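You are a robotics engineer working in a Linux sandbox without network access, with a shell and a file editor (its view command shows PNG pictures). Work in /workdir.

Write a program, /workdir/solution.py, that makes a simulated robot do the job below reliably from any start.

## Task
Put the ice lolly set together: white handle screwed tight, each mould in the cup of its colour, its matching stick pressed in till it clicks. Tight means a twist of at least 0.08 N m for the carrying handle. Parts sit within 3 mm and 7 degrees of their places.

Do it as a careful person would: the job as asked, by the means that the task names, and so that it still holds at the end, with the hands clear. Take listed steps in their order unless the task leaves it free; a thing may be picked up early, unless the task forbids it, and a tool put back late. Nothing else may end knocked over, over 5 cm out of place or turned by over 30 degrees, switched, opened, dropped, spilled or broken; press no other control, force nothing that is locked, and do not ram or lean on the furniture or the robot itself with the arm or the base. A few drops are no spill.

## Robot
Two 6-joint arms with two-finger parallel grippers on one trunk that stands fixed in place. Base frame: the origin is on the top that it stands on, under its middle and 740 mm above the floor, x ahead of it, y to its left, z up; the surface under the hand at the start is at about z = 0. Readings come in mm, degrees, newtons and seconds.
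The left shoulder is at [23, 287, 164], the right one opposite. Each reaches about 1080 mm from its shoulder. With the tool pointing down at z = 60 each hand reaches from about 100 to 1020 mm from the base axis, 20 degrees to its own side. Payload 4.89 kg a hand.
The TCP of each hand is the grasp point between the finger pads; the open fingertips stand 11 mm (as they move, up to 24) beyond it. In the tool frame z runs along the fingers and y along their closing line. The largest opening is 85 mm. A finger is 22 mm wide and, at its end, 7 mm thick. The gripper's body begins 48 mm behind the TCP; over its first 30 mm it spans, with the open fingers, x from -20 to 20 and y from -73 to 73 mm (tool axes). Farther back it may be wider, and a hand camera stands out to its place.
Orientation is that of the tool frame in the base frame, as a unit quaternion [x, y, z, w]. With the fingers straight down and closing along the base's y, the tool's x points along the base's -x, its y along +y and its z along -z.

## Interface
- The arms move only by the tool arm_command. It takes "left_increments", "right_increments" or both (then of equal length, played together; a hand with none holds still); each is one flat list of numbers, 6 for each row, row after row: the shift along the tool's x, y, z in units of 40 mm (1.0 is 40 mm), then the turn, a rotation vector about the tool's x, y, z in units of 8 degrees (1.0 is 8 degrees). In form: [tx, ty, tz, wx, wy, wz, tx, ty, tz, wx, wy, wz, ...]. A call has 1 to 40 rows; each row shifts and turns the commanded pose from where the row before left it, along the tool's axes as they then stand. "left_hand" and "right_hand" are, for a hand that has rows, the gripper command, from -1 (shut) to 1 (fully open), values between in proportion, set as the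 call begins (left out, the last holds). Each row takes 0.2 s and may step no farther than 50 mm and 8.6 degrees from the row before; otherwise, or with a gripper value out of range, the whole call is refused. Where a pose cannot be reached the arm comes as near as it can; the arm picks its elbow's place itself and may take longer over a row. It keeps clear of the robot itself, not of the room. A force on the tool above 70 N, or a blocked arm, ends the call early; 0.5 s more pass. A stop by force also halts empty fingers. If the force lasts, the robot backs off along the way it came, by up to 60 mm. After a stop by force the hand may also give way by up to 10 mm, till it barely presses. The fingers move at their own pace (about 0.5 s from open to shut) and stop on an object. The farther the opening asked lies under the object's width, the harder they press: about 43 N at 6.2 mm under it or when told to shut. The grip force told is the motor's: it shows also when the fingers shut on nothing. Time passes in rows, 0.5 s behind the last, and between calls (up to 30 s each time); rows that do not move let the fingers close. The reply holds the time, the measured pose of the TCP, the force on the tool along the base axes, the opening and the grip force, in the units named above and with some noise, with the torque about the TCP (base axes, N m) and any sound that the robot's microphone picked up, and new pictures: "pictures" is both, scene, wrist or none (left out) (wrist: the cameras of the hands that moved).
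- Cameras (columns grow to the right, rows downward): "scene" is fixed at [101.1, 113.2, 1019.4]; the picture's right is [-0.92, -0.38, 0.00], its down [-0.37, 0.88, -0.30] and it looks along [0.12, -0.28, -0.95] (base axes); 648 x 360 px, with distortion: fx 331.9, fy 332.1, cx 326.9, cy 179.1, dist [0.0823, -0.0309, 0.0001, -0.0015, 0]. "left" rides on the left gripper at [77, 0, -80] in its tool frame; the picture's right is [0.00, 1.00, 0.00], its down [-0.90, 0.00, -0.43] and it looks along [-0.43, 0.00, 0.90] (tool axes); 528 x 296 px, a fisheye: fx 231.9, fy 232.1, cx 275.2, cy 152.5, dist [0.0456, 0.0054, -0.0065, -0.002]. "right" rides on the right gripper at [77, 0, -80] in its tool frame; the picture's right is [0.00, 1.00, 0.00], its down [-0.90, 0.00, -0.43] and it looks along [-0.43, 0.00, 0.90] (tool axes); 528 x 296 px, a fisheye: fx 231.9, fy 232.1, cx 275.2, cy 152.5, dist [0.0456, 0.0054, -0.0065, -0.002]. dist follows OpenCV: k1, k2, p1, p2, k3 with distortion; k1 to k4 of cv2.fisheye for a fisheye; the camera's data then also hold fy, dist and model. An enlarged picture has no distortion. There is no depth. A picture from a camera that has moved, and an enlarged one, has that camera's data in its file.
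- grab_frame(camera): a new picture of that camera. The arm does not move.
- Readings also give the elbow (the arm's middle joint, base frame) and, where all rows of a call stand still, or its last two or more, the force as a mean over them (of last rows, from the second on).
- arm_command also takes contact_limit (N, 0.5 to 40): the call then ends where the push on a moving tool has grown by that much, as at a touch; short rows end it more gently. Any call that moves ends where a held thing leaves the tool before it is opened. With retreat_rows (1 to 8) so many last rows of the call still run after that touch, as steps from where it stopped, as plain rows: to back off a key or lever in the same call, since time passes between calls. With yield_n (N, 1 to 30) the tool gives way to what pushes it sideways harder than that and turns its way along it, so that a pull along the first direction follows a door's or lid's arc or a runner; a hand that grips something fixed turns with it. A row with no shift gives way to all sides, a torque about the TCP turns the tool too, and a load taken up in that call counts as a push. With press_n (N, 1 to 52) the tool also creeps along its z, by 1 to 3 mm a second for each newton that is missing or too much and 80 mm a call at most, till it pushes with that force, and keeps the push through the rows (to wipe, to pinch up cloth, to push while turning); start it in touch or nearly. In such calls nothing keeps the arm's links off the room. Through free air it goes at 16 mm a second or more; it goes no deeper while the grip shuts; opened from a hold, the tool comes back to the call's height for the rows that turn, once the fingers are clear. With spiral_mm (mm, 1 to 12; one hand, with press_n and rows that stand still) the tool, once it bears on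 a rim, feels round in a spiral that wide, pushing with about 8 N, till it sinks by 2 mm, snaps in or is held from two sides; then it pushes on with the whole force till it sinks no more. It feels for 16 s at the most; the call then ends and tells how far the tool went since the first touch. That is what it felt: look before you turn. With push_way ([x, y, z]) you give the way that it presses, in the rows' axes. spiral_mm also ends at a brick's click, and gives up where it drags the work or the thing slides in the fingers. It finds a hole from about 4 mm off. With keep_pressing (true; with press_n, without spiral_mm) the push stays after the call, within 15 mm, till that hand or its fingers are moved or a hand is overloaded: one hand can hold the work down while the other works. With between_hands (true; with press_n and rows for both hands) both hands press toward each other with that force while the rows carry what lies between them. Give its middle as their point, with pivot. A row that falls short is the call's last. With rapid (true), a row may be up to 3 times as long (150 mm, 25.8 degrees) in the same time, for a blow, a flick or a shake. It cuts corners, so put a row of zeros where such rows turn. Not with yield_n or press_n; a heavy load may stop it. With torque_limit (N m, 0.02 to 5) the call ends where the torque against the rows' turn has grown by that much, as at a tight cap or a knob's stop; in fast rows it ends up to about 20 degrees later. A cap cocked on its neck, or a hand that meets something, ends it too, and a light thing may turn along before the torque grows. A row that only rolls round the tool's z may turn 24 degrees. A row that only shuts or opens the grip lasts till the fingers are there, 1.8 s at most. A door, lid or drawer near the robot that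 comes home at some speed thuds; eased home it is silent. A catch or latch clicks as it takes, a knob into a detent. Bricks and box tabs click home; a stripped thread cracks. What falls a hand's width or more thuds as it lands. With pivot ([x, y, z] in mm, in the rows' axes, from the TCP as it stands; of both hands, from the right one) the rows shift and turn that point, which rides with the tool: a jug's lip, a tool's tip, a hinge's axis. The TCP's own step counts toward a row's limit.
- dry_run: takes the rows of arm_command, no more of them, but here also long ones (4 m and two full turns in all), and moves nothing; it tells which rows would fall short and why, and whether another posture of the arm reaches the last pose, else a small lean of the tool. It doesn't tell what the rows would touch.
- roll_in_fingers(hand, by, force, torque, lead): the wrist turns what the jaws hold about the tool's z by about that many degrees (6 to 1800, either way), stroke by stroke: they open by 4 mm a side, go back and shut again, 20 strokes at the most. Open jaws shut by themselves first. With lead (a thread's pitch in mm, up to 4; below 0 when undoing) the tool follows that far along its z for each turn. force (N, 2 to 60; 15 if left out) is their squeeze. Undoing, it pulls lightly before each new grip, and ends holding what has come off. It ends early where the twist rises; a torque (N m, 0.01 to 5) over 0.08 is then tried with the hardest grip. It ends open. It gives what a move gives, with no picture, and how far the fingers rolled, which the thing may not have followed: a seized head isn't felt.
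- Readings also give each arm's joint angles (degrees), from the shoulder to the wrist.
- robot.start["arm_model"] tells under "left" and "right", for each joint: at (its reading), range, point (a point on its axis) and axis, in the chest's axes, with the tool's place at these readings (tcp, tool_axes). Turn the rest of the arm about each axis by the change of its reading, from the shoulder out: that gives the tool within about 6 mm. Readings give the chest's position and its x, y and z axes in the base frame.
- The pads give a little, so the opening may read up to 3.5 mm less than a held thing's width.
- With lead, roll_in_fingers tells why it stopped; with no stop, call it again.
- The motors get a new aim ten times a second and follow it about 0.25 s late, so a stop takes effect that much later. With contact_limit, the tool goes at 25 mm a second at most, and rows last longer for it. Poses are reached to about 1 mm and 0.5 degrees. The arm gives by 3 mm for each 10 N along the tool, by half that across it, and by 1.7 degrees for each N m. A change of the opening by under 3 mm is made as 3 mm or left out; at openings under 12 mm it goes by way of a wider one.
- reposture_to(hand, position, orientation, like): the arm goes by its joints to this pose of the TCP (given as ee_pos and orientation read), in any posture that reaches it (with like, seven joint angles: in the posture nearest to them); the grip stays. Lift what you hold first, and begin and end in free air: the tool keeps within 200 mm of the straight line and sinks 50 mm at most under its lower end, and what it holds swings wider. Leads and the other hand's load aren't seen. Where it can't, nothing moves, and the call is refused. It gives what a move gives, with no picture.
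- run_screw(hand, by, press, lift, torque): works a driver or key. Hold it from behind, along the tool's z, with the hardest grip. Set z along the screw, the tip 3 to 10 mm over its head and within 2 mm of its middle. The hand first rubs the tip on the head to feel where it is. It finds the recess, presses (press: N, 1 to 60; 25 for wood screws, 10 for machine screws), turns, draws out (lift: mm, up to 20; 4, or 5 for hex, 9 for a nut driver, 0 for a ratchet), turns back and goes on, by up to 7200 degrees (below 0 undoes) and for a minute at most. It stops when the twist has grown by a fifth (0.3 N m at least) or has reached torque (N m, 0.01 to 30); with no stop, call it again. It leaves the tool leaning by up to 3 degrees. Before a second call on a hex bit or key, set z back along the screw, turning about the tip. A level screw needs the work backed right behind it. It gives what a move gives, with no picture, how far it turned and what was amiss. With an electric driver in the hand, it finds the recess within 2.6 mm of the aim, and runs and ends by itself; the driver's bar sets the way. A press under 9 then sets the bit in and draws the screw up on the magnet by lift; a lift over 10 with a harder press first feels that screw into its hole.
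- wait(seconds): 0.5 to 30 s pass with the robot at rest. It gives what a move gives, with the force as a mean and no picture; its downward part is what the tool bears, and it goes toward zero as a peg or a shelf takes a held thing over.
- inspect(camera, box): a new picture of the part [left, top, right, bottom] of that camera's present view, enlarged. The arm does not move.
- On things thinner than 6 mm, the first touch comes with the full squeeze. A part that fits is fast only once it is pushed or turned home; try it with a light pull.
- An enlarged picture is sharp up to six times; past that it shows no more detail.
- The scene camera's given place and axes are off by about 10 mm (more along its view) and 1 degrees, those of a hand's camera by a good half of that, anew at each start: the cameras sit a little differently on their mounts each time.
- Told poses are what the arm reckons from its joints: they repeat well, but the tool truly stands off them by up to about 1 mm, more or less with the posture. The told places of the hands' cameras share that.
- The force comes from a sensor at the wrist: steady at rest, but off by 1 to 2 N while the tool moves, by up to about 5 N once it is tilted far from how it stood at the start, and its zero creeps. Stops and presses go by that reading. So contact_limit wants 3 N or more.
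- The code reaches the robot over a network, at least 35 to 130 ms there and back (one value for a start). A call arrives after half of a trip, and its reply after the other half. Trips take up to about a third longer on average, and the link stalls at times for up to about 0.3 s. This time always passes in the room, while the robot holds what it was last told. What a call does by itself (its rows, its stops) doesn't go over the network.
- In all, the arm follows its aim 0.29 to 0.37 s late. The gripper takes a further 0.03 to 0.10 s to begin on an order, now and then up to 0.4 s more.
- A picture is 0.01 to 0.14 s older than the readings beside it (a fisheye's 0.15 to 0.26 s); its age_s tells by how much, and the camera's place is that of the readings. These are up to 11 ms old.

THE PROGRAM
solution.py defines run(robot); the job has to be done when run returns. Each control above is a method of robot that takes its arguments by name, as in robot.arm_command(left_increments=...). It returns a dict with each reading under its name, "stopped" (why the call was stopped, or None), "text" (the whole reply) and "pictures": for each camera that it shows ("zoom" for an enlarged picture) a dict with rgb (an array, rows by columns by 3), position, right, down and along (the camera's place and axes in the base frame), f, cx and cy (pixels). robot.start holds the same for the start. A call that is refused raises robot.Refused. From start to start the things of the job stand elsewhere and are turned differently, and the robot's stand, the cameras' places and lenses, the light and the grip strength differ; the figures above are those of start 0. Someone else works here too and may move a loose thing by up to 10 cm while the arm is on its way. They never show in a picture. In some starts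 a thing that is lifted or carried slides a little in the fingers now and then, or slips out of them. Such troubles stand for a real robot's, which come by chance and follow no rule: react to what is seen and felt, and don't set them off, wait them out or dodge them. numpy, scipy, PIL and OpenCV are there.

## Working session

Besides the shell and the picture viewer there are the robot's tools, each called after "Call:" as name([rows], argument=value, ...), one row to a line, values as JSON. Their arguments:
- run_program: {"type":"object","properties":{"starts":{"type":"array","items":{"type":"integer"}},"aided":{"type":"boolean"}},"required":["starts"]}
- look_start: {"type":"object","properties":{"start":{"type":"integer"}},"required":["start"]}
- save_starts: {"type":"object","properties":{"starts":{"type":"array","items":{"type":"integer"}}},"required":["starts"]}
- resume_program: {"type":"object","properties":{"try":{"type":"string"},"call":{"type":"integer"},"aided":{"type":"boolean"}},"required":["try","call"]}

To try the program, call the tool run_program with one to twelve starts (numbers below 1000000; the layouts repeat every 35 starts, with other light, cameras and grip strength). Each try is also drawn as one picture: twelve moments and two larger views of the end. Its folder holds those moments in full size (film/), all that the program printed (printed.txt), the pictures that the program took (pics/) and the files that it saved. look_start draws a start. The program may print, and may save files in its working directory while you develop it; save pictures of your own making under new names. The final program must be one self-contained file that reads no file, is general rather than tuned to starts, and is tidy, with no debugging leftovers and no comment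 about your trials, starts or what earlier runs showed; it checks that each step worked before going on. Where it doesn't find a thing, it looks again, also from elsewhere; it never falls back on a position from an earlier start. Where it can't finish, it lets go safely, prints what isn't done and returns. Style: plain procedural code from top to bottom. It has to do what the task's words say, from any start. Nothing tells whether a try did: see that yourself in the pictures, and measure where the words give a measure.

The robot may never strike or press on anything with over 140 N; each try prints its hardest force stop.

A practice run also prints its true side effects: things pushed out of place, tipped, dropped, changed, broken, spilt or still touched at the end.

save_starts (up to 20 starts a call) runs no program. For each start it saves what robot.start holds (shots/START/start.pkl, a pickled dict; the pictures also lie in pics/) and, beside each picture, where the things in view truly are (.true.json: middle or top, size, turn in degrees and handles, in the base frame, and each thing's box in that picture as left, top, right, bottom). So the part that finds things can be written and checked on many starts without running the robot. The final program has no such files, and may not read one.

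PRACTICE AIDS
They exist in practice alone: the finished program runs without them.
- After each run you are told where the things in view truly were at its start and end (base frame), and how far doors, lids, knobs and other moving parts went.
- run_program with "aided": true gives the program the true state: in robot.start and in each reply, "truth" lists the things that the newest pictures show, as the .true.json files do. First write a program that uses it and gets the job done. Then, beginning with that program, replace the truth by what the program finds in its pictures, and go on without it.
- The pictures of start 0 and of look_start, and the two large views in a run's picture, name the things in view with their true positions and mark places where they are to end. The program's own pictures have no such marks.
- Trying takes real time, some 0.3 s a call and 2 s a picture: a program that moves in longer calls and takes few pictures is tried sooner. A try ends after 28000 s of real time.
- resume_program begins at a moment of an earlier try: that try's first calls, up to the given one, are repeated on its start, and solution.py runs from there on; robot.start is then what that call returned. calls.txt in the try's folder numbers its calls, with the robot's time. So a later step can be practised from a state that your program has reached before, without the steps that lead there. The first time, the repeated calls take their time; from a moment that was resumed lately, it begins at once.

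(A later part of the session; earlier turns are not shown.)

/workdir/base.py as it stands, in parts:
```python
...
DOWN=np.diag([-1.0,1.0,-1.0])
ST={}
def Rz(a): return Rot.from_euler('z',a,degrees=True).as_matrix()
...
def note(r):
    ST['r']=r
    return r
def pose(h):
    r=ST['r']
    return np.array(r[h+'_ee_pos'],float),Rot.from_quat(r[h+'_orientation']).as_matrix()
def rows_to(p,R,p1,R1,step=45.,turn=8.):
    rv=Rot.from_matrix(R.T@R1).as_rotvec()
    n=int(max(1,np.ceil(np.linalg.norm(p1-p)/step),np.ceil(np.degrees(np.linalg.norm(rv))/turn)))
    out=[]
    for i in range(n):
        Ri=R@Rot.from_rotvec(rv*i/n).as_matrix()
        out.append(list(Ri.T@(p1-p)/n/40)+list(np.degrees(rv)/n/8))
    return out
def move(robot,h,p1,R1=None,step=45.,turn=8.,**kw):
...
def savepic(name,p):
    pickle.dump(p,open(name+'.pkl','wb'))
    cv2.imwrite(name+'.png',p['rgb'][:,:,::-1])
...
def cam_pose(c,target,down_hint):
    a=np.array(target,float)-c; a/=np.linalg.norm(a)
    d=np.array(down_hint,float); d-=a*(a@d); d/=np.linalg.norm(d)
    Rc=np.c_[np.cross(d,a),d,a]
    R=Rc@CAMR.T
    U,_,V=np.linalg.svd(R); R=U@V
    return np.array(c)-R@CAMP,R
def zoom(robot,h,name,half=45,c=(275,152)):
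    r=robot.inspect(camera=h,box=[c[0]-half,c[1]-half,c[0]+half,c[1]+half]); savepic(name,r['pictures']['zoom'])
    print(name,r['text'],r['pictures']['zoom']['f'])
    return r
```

Call:
run_program(starts=[0], aided=true)

```text
start 0: the program ran to its end; ended at 17 s after 15 calls; force stops 0; side effects: none; picture: runs/005_start0/film.png
truly, at the start (base frame, mm): lolly stand middle [277.0, -111.0, 19.0], turned -87.0 degrees; yellow lolly mould middle [343.0, 61.0, 41.0], turned -66.0 degrees; green lolly mould middle [125.0, -188.0, 41.0], turned -98.0 degrees; orange lolly mould middle [303.0, 170.0, 41.0], turned 74.0 degrees; pink lolly mould middle [148.0, 122.0, 41.0], turned 82.0 degrees; blue lolly mould middle [140.0, -70.0, 41.0], turned -138.0 degrees; purple lolly mould middle [484.0, 144.0, 41.0], turned -77.0 degrees; carrying handle middle [440.0, 30.0, 16.0], turned 50.0 degrees; yellow lolly stick middle [474.0, -272.0, 24.0], turned 23.0 degrees; green lolly stick middle [147.0, -256.0, 24.0], turned 178.0 degrees; orange lolly stick middle [399.0, -465.0, 24.0], turned 100.0 degrees; pink lolly stick middle [246.0, -461.0, 24.0], turned 168.0 degrees; blue lolly stick middle [466.0, -128.0, 24.0], turned -102.0 degrees; purple lolly stick middle [486.0, -368.0, 24.0], turned 2.0 degrees; leaflet middle [613.0, -135.0, 133.0], turned -90.0 degrees; stick holder middle [314.0, -350.0, 31.0], turned -90.0 degrees
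truly, at the end (base frame, mm): lolly stand middle [277.0, -111.0, 19.0], turned -87.0 degrees; yellow lolly mould middle [343.0, 61.0, 41.0], turned -66.0 degrees; green lolly mould middle [125.0, -188.0, 41.0], turned -98.0 degrees; orange lolly mould middle [303.0, 170.0, 41.0], turned 74.0 degrees; pink lolly mould middle [148.0, 122.0, 41.0], turned 82.0 degrees; blue lolly mould middle [140.0, -70.0, 41.0], turned -138.0 degrees; purple lolly mould middle [484.0, 144.0, 41.0], turned -77.0 degrees; carrying handle middle [440.0, 30.0, 16.0], turned 50.0 degrees; yellow lolly stick middle [474.0, -272.0, 24.0], turned 23.0 degrees; green lolly stick middle [147.0, -256.0, 24.0], turned 178.0 degrees; orange lolly stick middle [399.0, -465.0, 24.0], turned 100.0 degrees; pink lolly stick middle [246.0, -461.0, 24.0], turned 168.0 degrees; blue lolly stick middle [466.0, -128.0, 24.0], turned -102.0 degrees; purple lolly stick middle [486.0, -368.0, 24.0], turned 2.0 degrees; leaflet middle [613.0, -135.0, 133.0], turned -90.0 degrees; stick holder middle [314.0, -350.0, 31.0], turned -90.0 degrees
move left [400 147 330] err [-0.4  0.3  0. ] [ 0.   -0.34 -0.34] None t 1.5
move left [ 407.8 -135.   303.4] err [ 1.6 -0.4  0.2] [0.05 0.56 0.25] None t 3.6
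leaf 1.48 times; it has an f, cx and cy of its own 342.7
leaf2 4.14 times; it has an f, cx and cy of its own 960.8
move left [ 350 -100  300] err [ 0.2  0.5 -0.2] [ 0.   -0.46 -0.11] None t 5.3
move left [ 311.9 -111.   144.6] err [-0.9 -1.   0.5] [-0.22  0.31  0.05] None t 6.8
stand 2.68 times; it has an f, cx and cy of its own 620.6
move left [ 500.9 -128.    94.6] err [0.8 0.9 0.2] [0.14 0.09 0.09] None t 8.7
stick 3.57 times; it has an f, cx and cy of its own 828.3
move left [474.9  30.  114.6] err [-0.8  0.4 -0.8] [-0.09 -0.16  0.14] None t 10.2
handle 3.07 times; it has an f, cx and cy of its own 712.6
move left [350   0 300] err [ 0.6 -0.5  0.5] [ 0.11  0.11 -0.11] None t 12.4
move left [337.1 -91.  147.6] err [-0.2 -0.2 -0.5] [ 0.04 -0.19  0.09] None t 17.3
stand2 2.68 times; it has an f, cx and cy of its own 620.6
stud 8.49 times; it has an f, cx and cy of its own 1969.7
```

```bash
cd /workdir; cat > mont.py <<'E'
import sys,cv2,numpy as np,os
# usage: mont.py dir cols w h names...
d=sys.argv[1]; cols=int(sys.argv[2]); w=int(sys.argv[3]); h=int(sys.argv[4]); names=sys.argv[5:]
def fit(n):
    f=os.path.join(d,n if n.endswith(('.png','.jpg')) else n+'.png')
    im=cv2.imread(f); s=min(w/im.shape[1],h/im.shape[0]); im=cv2.resize(im,None,fx=s,fy=s,interpolation=cv2.INTER_CUBIC if s>1 else cv2.INTER_AREA)
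    o=np.zeros((h,w,3),np.uint8); o[:im.shape[0],:im.shape[1]]=im[:h,:w]; cv2.putText(o,os.path.basename(n)[:28],(3,12),0,0.42,(0,0,255),1); return o
ims=[fit(n) for n in names]
while len(ims)%cols: ims.append(np.zeros((h,w,3),np.uint8))
cv2.imwrite('/workdir/v/a.png',np.vstack([np.hstack(ims[i:i+cols]) for i in range(0,len(ims),cols)]))
E
python3 mont.py runs/005_start0 3 600 600 leaf stand stick handle stand2 stud
```

```text
(no output)
```

View /workdir/v/a.png

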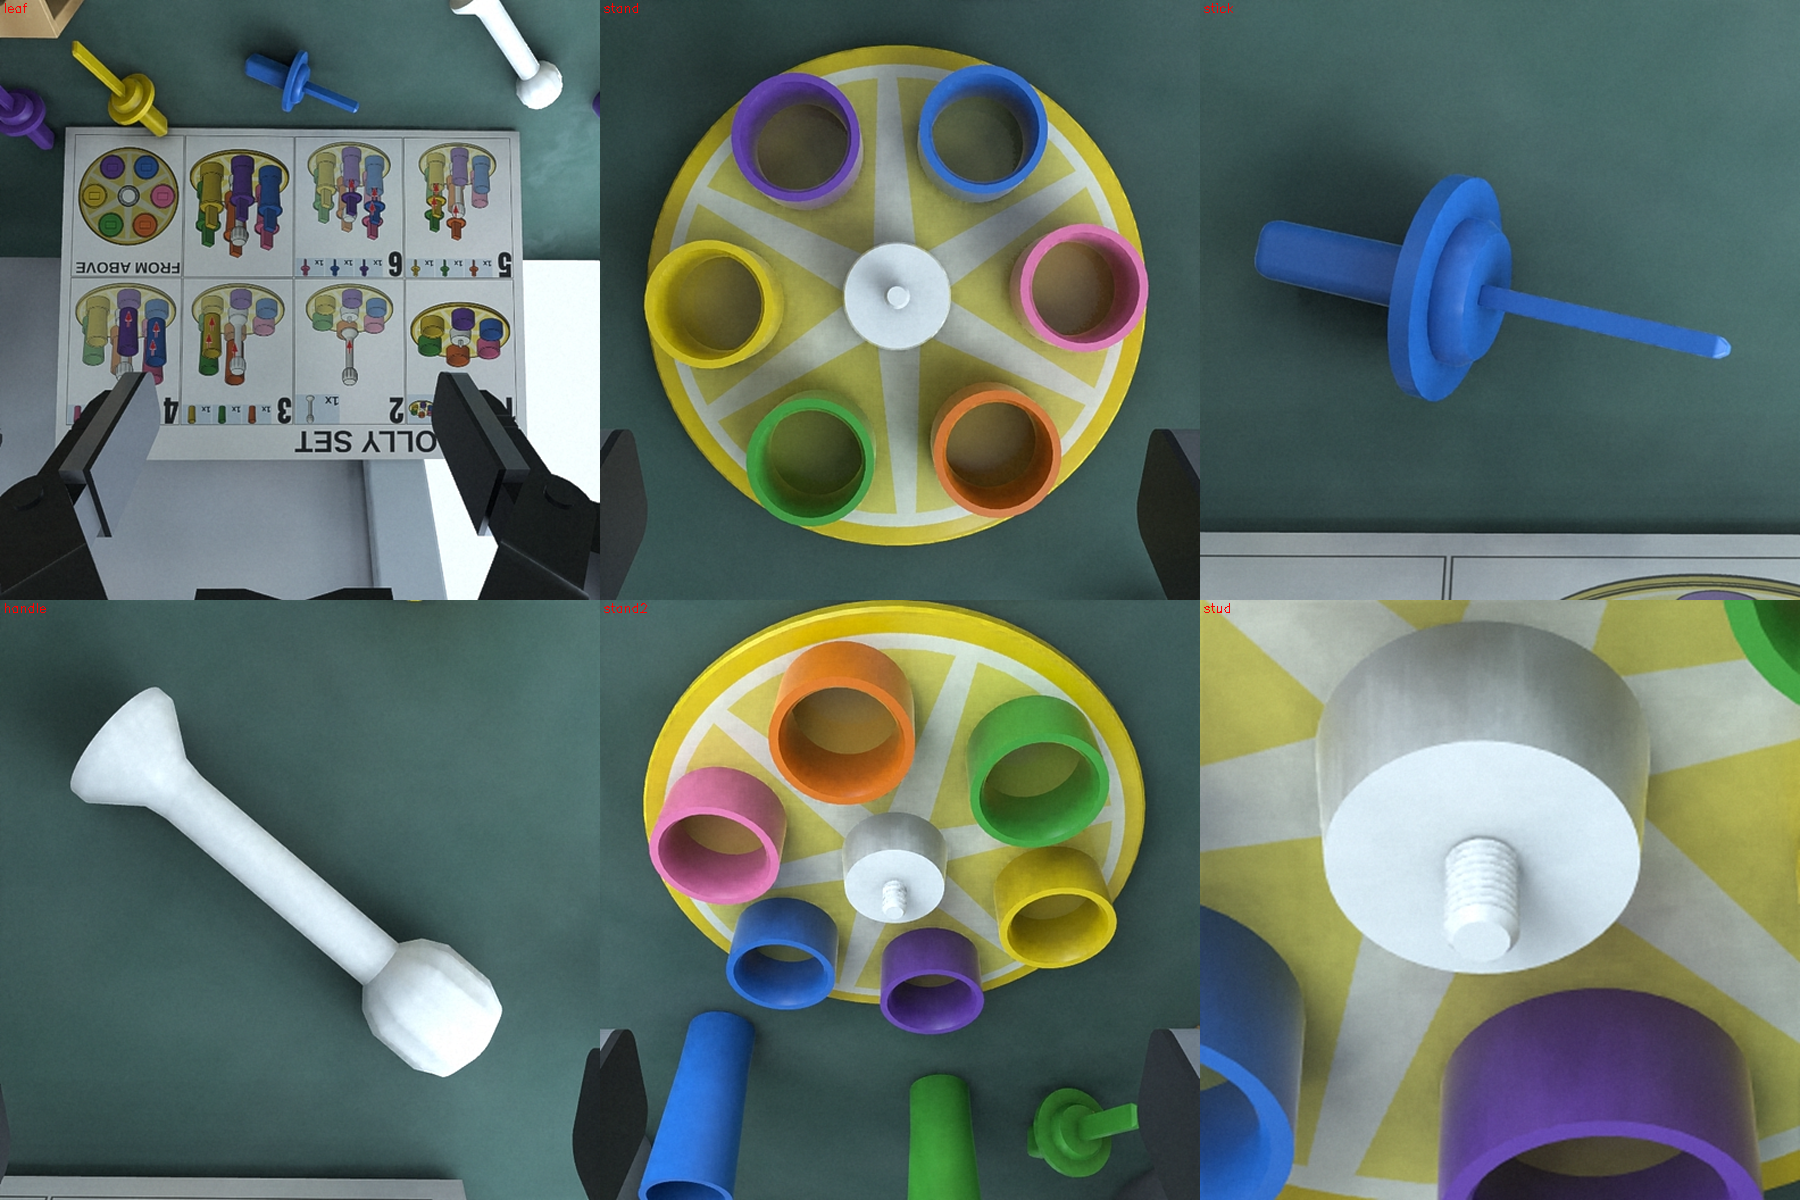

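```bash
cd /workdir; cat >> base.py <<'E'
def grip(robot,h,mm,n=4):
    r=note(robot.arm_command(**{h+'_increments':[0.]*6*n,h+'_hand':max(-1,min(1,mm/42.5-1))}))
    print('grip',h,mm,'->',r[h+'_width'],r[h+'_grip_force'],'t',r['t'])
    return r
def dry(robot,h,p1,R1):
    p,R=pose(h)
    rows=rows_to(p,R,np.array(p1,float),R1)
    r=robot.dry_run(**{h+'_increments':[float(v) for x in rows[:40] for v in x]})
    print('dry',h,p1,{k:v for k,v in r.items() if k!='pictures'})
E
cat base.py > solution.py; cat >> solution.py <<'E'
def run(robot):
    note(robot.start)
    move(robot,'left',[380,200,400],DOWN)
    move(robot,'right',[380,-200,330],DOWN)
    dry(robot,'right',[246,-461,60],DOWN)
    dry(robot,'right',[84,-207,60],DOWN)
    dry(robot,'right',[400,-200,200],DOWN)
    dry(robot,'right',[100,0,60],DOWN)
    move(robot,'left',*cam_pose(np.array([380,150,400.]),[380,-200,400],[0,0,1]))
    r=note(robot.wait(seconds=1)); print(r['text'])
    zoom(robot,'left','side85',85)
    print(pose('right'))
    move(robot,'right',[380,-200,330],Rz(90)@DOWN)
    for w in [85,45,20,0]:
        grip(robot,'right',w,6)
        zoom(robot,'left','front%d'%w,85)
        print(pose('right'))
    for w in [10,14,12,20,30,31,33,40,60]:
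        grip(robot,'right',w,1)
    r=robot.grab_frame(camera='scene'); savepic('scene',r['pictures']['scene']); print(r.keys())
    pickle.dump({k:v for k,v in ST['r'].items() if k!='pictures'},open('read.pkl','wb'))
    for i in range(4):
        r=note(robot.arm_command(right_increments=[0.]*6)); print(r['right_ee_pos'],r['right_orientation'],r['t'])
    for i in range(4):
        r=note(robot.arm_command(right_increments=[1.,0,0,0,0,0])); print(r['right_ee_pos'],r['right_orientation'],r['t'])
        r=note(robot.arm_command(right_increments=[-1.,0,0,0,0,0])); print(r['right_ee_pos'],r['right_orientation'],r['t'])
    r=note(robot.wait(seconds=1)); print(r['text'])
E
```

```text
(no output)
```

Call:
run_program(starts=[0])

```text
start 0: the program ran to its end; ended at 44 s after 41 calls; force stops 0; side effects: none; picture: runs/006_start0/film.png
truly, at the start (base frame, mm): lolly stand middle [277.0, -111.0, 19.0], turned -87.0 degrees; yellow lolly mould middle [343.0, 61.0, 41.0], turned -66.0 degrees; green lolly mould middle [125.0, -188.0, 41.0], turned -98.0 degrees; orange lolly mould middle [303.0, 170.0, 41.0], turned 74.0 degrees; pink lolly mould middle [148.0, 122.0, 41.0], turned 82.0 degrees; blue lolly mould middle [140.0, -70.0, 41.0], turned -138.0 degrees; purple lolly mould middle [484.0, 144.0, 41.0], turned -77.0 degrees; carrying handle middle [440.0, 30.0, 16.0], turned 50.0 degrees; yellow lolly stick middle [474.0, -272.0, 24.0], turned 23.0 degrees; green lolly stick middle [147.0, -256.0, 24.0], turned 178.0 degrees; orange lolly stick middle [399.0, -465.0, 24.0], turned 100.0 degrees; pink lolly stick middle [246.0, -461.0, 24.0], turned 168.0 degrees; blue lolly stick middle [466.0, -128.0, 24.0], turned -102.0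 degrees; purple lolly stick middle [486.0, -368.0, 24.0], turned 2.0 degrees; leaflet middle [613.0, -135.0, 133.0], turned -90.0 degrees; stick holder middle [314.0, -350.0, 31.0], turned -90.0 degrees
truly, at the end (base frame, mm): lolly stand middle [277.0, -111.0, 19.0], turned -87.0 degrees; yellow lolly mould middle [343.0, 61.0, 41.0], turned -66.0 degrees; green lolly mould middle [125.0, -188.0, 41.0], turned -98.0 degrees; orange lolly mould middle [303.0, 170.0, 41.0], turned 74.0 degrees; pink lolly mould middle [148.0, 122.0, 41.0], turned 82.0 degrees; blue lolly mould middle [140.0, -70.0, 41.0], turned -138.0 degrees; purple lolly mould middle [484.0, 144.0, 41.0], turned -77.0 degrees; carrying handle middle [440.0, 30.0, 16.0], turned 50.0 degrees; yellow lolly stick middle [474.0, -272.0, 24.0], turned 23.0 degrees; green lolly stick middle [147.0, -256.0, 24.0], turned 178.0 degrees; orange lolly stick middle [399.0, -465.0, 24.0], turned 100.0 degrees; pink lolly stick middle [246.0, -461.0, 24.0], turned 168.0 degrees; blue lolly stick middle [466.0, -128.0, 24.0], turned -102.0 degrees; purple lolly stick middle [486.0, -368.0, 24.0], turned 2.0 degrees; stick holder middle [314.0, -350.0, 31.0], turned -90.0 degrees; leaflet middle [613.0, -135.0, 133.0], turned -90.0 degrees
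-03],
       [-2.82884300e-03,  4.00119236e-06, -9.99995999e-01]]))
grip right 20 -> 20.0 0.1 t 18.9
front20 2.86 times; it has an f, cx and cy of its own 663.6
(array([ 380.1, -200.2,  329.4]), array([[-2.82884300e-03, -9.99995999e-01,  4.00119236e-06],
       [-9.99991998e-01,  2.82884300e-03,  2.82884300e-03],
       [-2.82884300e-03,  4.00119236e-06, -9.99995999e-01]]))
grip right 0 -> 0.0 32.0 t 21.1
front0 2.86 times; it has an f, cx and cy of its own 663.6
(array([ 380.1, -200.1,  330.1]), array([[-2.82884300e-03, -9.99995999e-01,  4.00119236e-06],
       [-9.99991998e-01,  2.82884300e-03,  2.82884300e-03],
       [-2.82884300e-03,  4.00119236e-06, -9.99995999e-01]]))
grip right 10 -> 9.9 0.1 t 22.7
grip right 14 -> 14.0 0.0 t 23.6
grip right 12 -> 10.8 0.0 t 24.6
grip right 20 -> 20.0 0.1 t 25.7
grip right 30 -> 29.9 0.0 t 26.8
grip right 31 -> 29.9 0.0 t 27.8
grip right 33 -> 32.9 0.0 t 29.4
grip right 40 -> 40.0 0.0 t 30.5
grip right 60 -> 60.0 0.1 t 31.6
dict_keys(['stopped', 'text', 'taken', 'pictures'])
[380.1, -200.1, 329.8] [-0.706, 0.708, 0.001, 0.001] 32.7
[380.1, -200.1, 329.9] [-0.706, 0.708, 0.001, 0.001] 33.6
[380.1, -200.1, 329.8] [-0.706, 0.708, 0.001, 0.001] 34.5
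[380.1, -200.1, 329.9] [-0.706, 0.708, 0.001, 0.001] 35.5
[379.7, -239.9, 329.7] [-0.706, 0.708, 0.001, 0.001] 36.4
[380.4, -199.4, 330.0] [-0.706, 0.708, -0.001, -0.001] 37.3
[379.5, -239.7, 330.1] [-0.706, 0.708, 0.001, 0.001] 38.3
[380.1, -199.6, 330.1] [-0.706, 0.708, -0.001, -0.001] 39.2
[380.0, -239.7, 330.0] [-0.706, 0.708, 0.001, 0.001] 40.1
[380.0, -200.0, 330.0] [-0.706, 0.708, -0.001, -0.001] 41.0
[380.0, -240.0, 329.4] [-0.706, 0.709, 0.001, 0.001] 42.0
[379.9, -199.4, 330.1] [-0.706, 0.708, -0.001, 0.0] 42.9
t: 44.5
left_ee_pos: [381.0, 45.1, 435.3]
left_orientation: [0.595, 0.6, -0.379, 0.377]
left_wrist_force: [-0.8, -1.9, 3.0]
left_mean force: [-0.84, -1.85, 2.85]
left_ft_torque: [0.6, 0.06, 0.06]
left_width: 85.1
left_grip_force: 0.0
left_joint angles: [3.9, -22.0, 0.0, 116.9, 103.3, 25.7, -80.4]
left_elbow: [-99.0, 424.1, 557.8]
right_ee_pos: [380.0, -199.6, 330.0]
right_orientation: [-0.706, 0.708, 0.001, 0.001]
right_wrist_force: [0.0, 0.4, 1.2]
right_mean force: [0.16, 0.41, 1.03]
right_ft_torque: [-0.08, -0.04, 0.0]
right_width: 60.0
right_grip_force: 0.1
right_joint angles: [14.3, -17.5, 0.0, 107.1, 89.6, 89.9, -75.5]
right_elbow: [-64.9, -445.1, 569.0]
chest position: [-0.1, 0.1, 164.1]
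chest axes: [[1.0, 0.0, 0.0], [0.0, 1.0, 0.0], [0.0, 0.0, 1.0]]
```

```bash
cd /workdir; head -c 5500 runs/006_start0/printed.txt; python3 mont.py runs/006_start0 3 528 528 side85 front85 front45 front20 front0 scene
```

```text
move left [380 200 400] err [-0.3 -0.3  0.2] [ 0.   -0.34 -0.34] None t 1.7
move right [ 380 -200  330] err [-0.3 -0.2 -0.1] [-0.23 -0.23  0.  ] None t 3.7
dry right [246, -461, 60] {'stopped': None, 'text': "right hand would fall short: row 9 (row 9: the arm would meet the robot's body; short by 29.0 mm and 0.0 degrees; no clear posture reaches the last pose from here; it does with the tool turned by [-11.0, 11.0, 0.0] degrees about the base axes)", 'right hand would fall short': "row 9 (row 9: the arm would meet the robot's body; short by 29.0 mm and 0.0 degrees; no clear posture reaches the last pose from here; it does with the tool turned by [-11.0, 11.0, 0.0] degrees about the base axes)"}
dry right [84, -207, 60] {'stopped': None, 'text': 'every row is in reach', 'every row is in reach': ''}
dry right [400, -200, 200] {'stopped': None, 'text': 'every row is in reach', 'every row is in reach': ''}
dry right [100, 0, 60] {'stopped': None, 'text': 'every row is in reach', 'every row is in reach': ''}
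move left [380.   44.6 434.9] err [0.5 1.5 0.5] [-0.14  0.28  0.3 ] None t 7.4
t: 9.0
left_ee_pos: [381.0, 45.0, 435.3]
left_orientation: [0.595, 0.6, -0.378, 0.377]
left_wrist_force: [-0.4, -1.9, 3.0]
left_mean force: [-0.44, -1.81, 2.84]
left_ft_torque: [0.59, 0.08, 0.0]
left_width: 85.1
left_grip_force: 0.0
left_joint angles: [3.9, -22.0, 0.0, 116.9, 103.4, 25.7, -80.3]
left_elbow: [-99.0, 424.1, 557.8]
right_ee_pos: [380.2, -200.3, 329.9]
right_orientation: [-0.001, 1.0, -0.001, 0.0]
right_wrist_force: [0.8, -0.1, 0.6]
right_mean force: [0.72, -0.16, 0.39]
right_ft_torque: [0.02, 0.07, 0.01]
right_width: 85.1
right_grip_force: 0.0
right_joint angles: [14.3, -17.4, 0.0, 107.0, 89.6, 90.1, 14.3]
right_elbow: [-65.0, -445.2, 570.0]
chest position: [-0.1, 0.1, 164.1]
chest axes: [[1.0, 0.0, 0.0], [0.0, 1.0, 0.0], [0.0, 0.0, 1.0]]
side85 2.86 times; it has an f, cx and cy of its own 663.6
(array([ 380.2, -200.3,  329.9]), array([[-9.999980e-01, -1.999996e-03,  1.999996e-06],
       [-1.999996e-03,  9.999960e-01, -1.999996e-03],
       [ 1.999996e-06, -1.999996e-03, -9.999980e-01]]))
move right [ 380 -200  330] err [ 0.1 -0.2 -0.5] [ 0.16 -0.   -0.16] None t 12.4
grip right 85 -> 85.1 0.1 t 14.3
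front85 2.86 times; it has an f, cx and cy of its own 663.6
(array([ 380.1, -200.2,  329.5]), array([[-2.82884300e-03, -9.99995999e-01,  4.00119236e-06],
       [-9.99991998e-01,  2.82884300e-03,  2.82884300e-03],
       [-2.82884300e-03,  4.00119236e-06, -9.99995999e-01]]))
grip right 45 -> 45.3 0.2 t 16.7
front45 2.86 times; it has an f, cx and cy of its own 663.6
(array([ 380.1, -200.2,  329.4]), array([[-2.82884300e-03, -9.99995999e-01,  4.00119236e-06],
       [-9.99991998e-01,  2.82884300e-03,  2.82884300e-03],
       [-2.82884300e-03,  4.00119236e-06, -9.99995999e-01]]))
grip right 20 -> 20.0 0.1 t 18.9
front20 2.86 times; it has an f, cx and cy of its own 663.6
(array([ 380.1, -200.2,  329.4]), array([[-2.82884300e-03, -9.99995999e-01,  4.00119236e-06],
       [-9.99991998e-01,  2.82884300e-03,  2.82884300e-03],
       [-2.82884300e-03,  4.00119236e-06, -9.99995999e-01]]))
grip right 0 -> 0.0 32.0 t 21.1
front0 2.86 times; it has an f, cx and cy of its own 663.6
(array([ 380.1, -200.1,  330.1]), array([[-2.82884300e-03, -9.99995999e-01,  4.00119236e-06],
       [-9.99991998e-01,  2.82884300e-03,  2.82884300e-03],
       [-2.82884300e-03,  4.00119236e-06, -9.99995999e-01]]))
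grip right 10 -> 9.9 0.1 t 22.7
grip right 14 -> 14.0 0.0 t 23.6
grip right 12 -> 10.8 0.0 t 24.6
grip right 20 -> 20.0 0.1 t 25.7
grip right 30 -> 29.9 0.0 t 26.8
grip right 31 -> 29.9 0.0 t 27.8
grip right 33 -> 32.9 0.0 t 29.4
grip right 40 -> 40.0 0.0 t 30.5
grip right 60 -> 60.0 0.1 t 31.6
dict_keys(['stopped', 'text', 'taken', 'pictures'])
[380.1, -200.1, 329.8] [-0.706, 0.708, 0.001, 0.001] 32.7
[380.1, -200.1, 329.9] [-0.706, 0.708, 0.001, 0.001] 33.6
[380.1, -200.1, 329.8] [-0.706, 0.708, 0.001, 0.001] 34.5
[380.1, -200.1, 329.9] [-0.706, 0.708, 0.001, 0.001] 35.5
[379.7, -239.9, 329.7] [-0.706, 0.708, 0.001, 0.001] 36.4
[380.4, -199.4, 330.0] [-0.706, 0.708, -0.001, -0.001] 37.3
[379.5, -239.7, 330.1] [-0.706, 0.708, 0.001, 0.001] 38.3
[380.1, -199.6, 330.1] [-0.706, 0.708, -0.001, -0.001] 39.2
[380.0, -239.7, 330.0] [-0.706, 0.708, 0.001, 0.001] 40.1
[380.0, -200.0, 330.0] [-0.706, 0.708, -0.001, -0.001] 41.0
[380.0, -240.0, 329.4] [-0.706, 0.709, 0.001, 0.001] 42.0
[379.9, -199.4, 330.1] [-0.706, 0.708, -0.001, 0.0] 42.9
t: 44.5
left_ee_pos: [381.0, 45.1, 435.3]
left_orientation: [0.595, 0.6, -0.379, 0.377]
left_wrist_force: [-0.8, -1.9, 3.0]
left_mean force: [-0.84, -1.85, 2.85]
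left_ft_torque: [0.6, 0.06, 0.06]
left_width: 85.1
left_grip_force: 0.0
left_joint angles: [3.9, -22.0, 0.0, 116.9, 103.3, 25.7, -80.4]
left_elbow: [-99.0, 424.1, 557.8]
right_ee_pos: [380.0, -199.6, 330.0]
right_orientation: [-0.706, 0.708, 0.001, 0.001]
right_wrist_force: [0.0, 0.4, 1.2]
right_mean force: [0.16, 0.41, 1.03]
right_ft_torque: [-0.08, -0.04, 0.0]
right_width: 60.0
right_grip_force: 0.1
right_joint angles: [14.3, -17.5, 0.0, 107.1, 89.6, 89.9, -75.5]
right_elbow: [-64.9, -445.1, 569.0]
chest position: [-0.1, 0.1, 164.1]
chest axes: [[1.0, 0.0, 0.0], [0.0, 1.0, 0.0], [0.0, 0.0, 1.0]]
```

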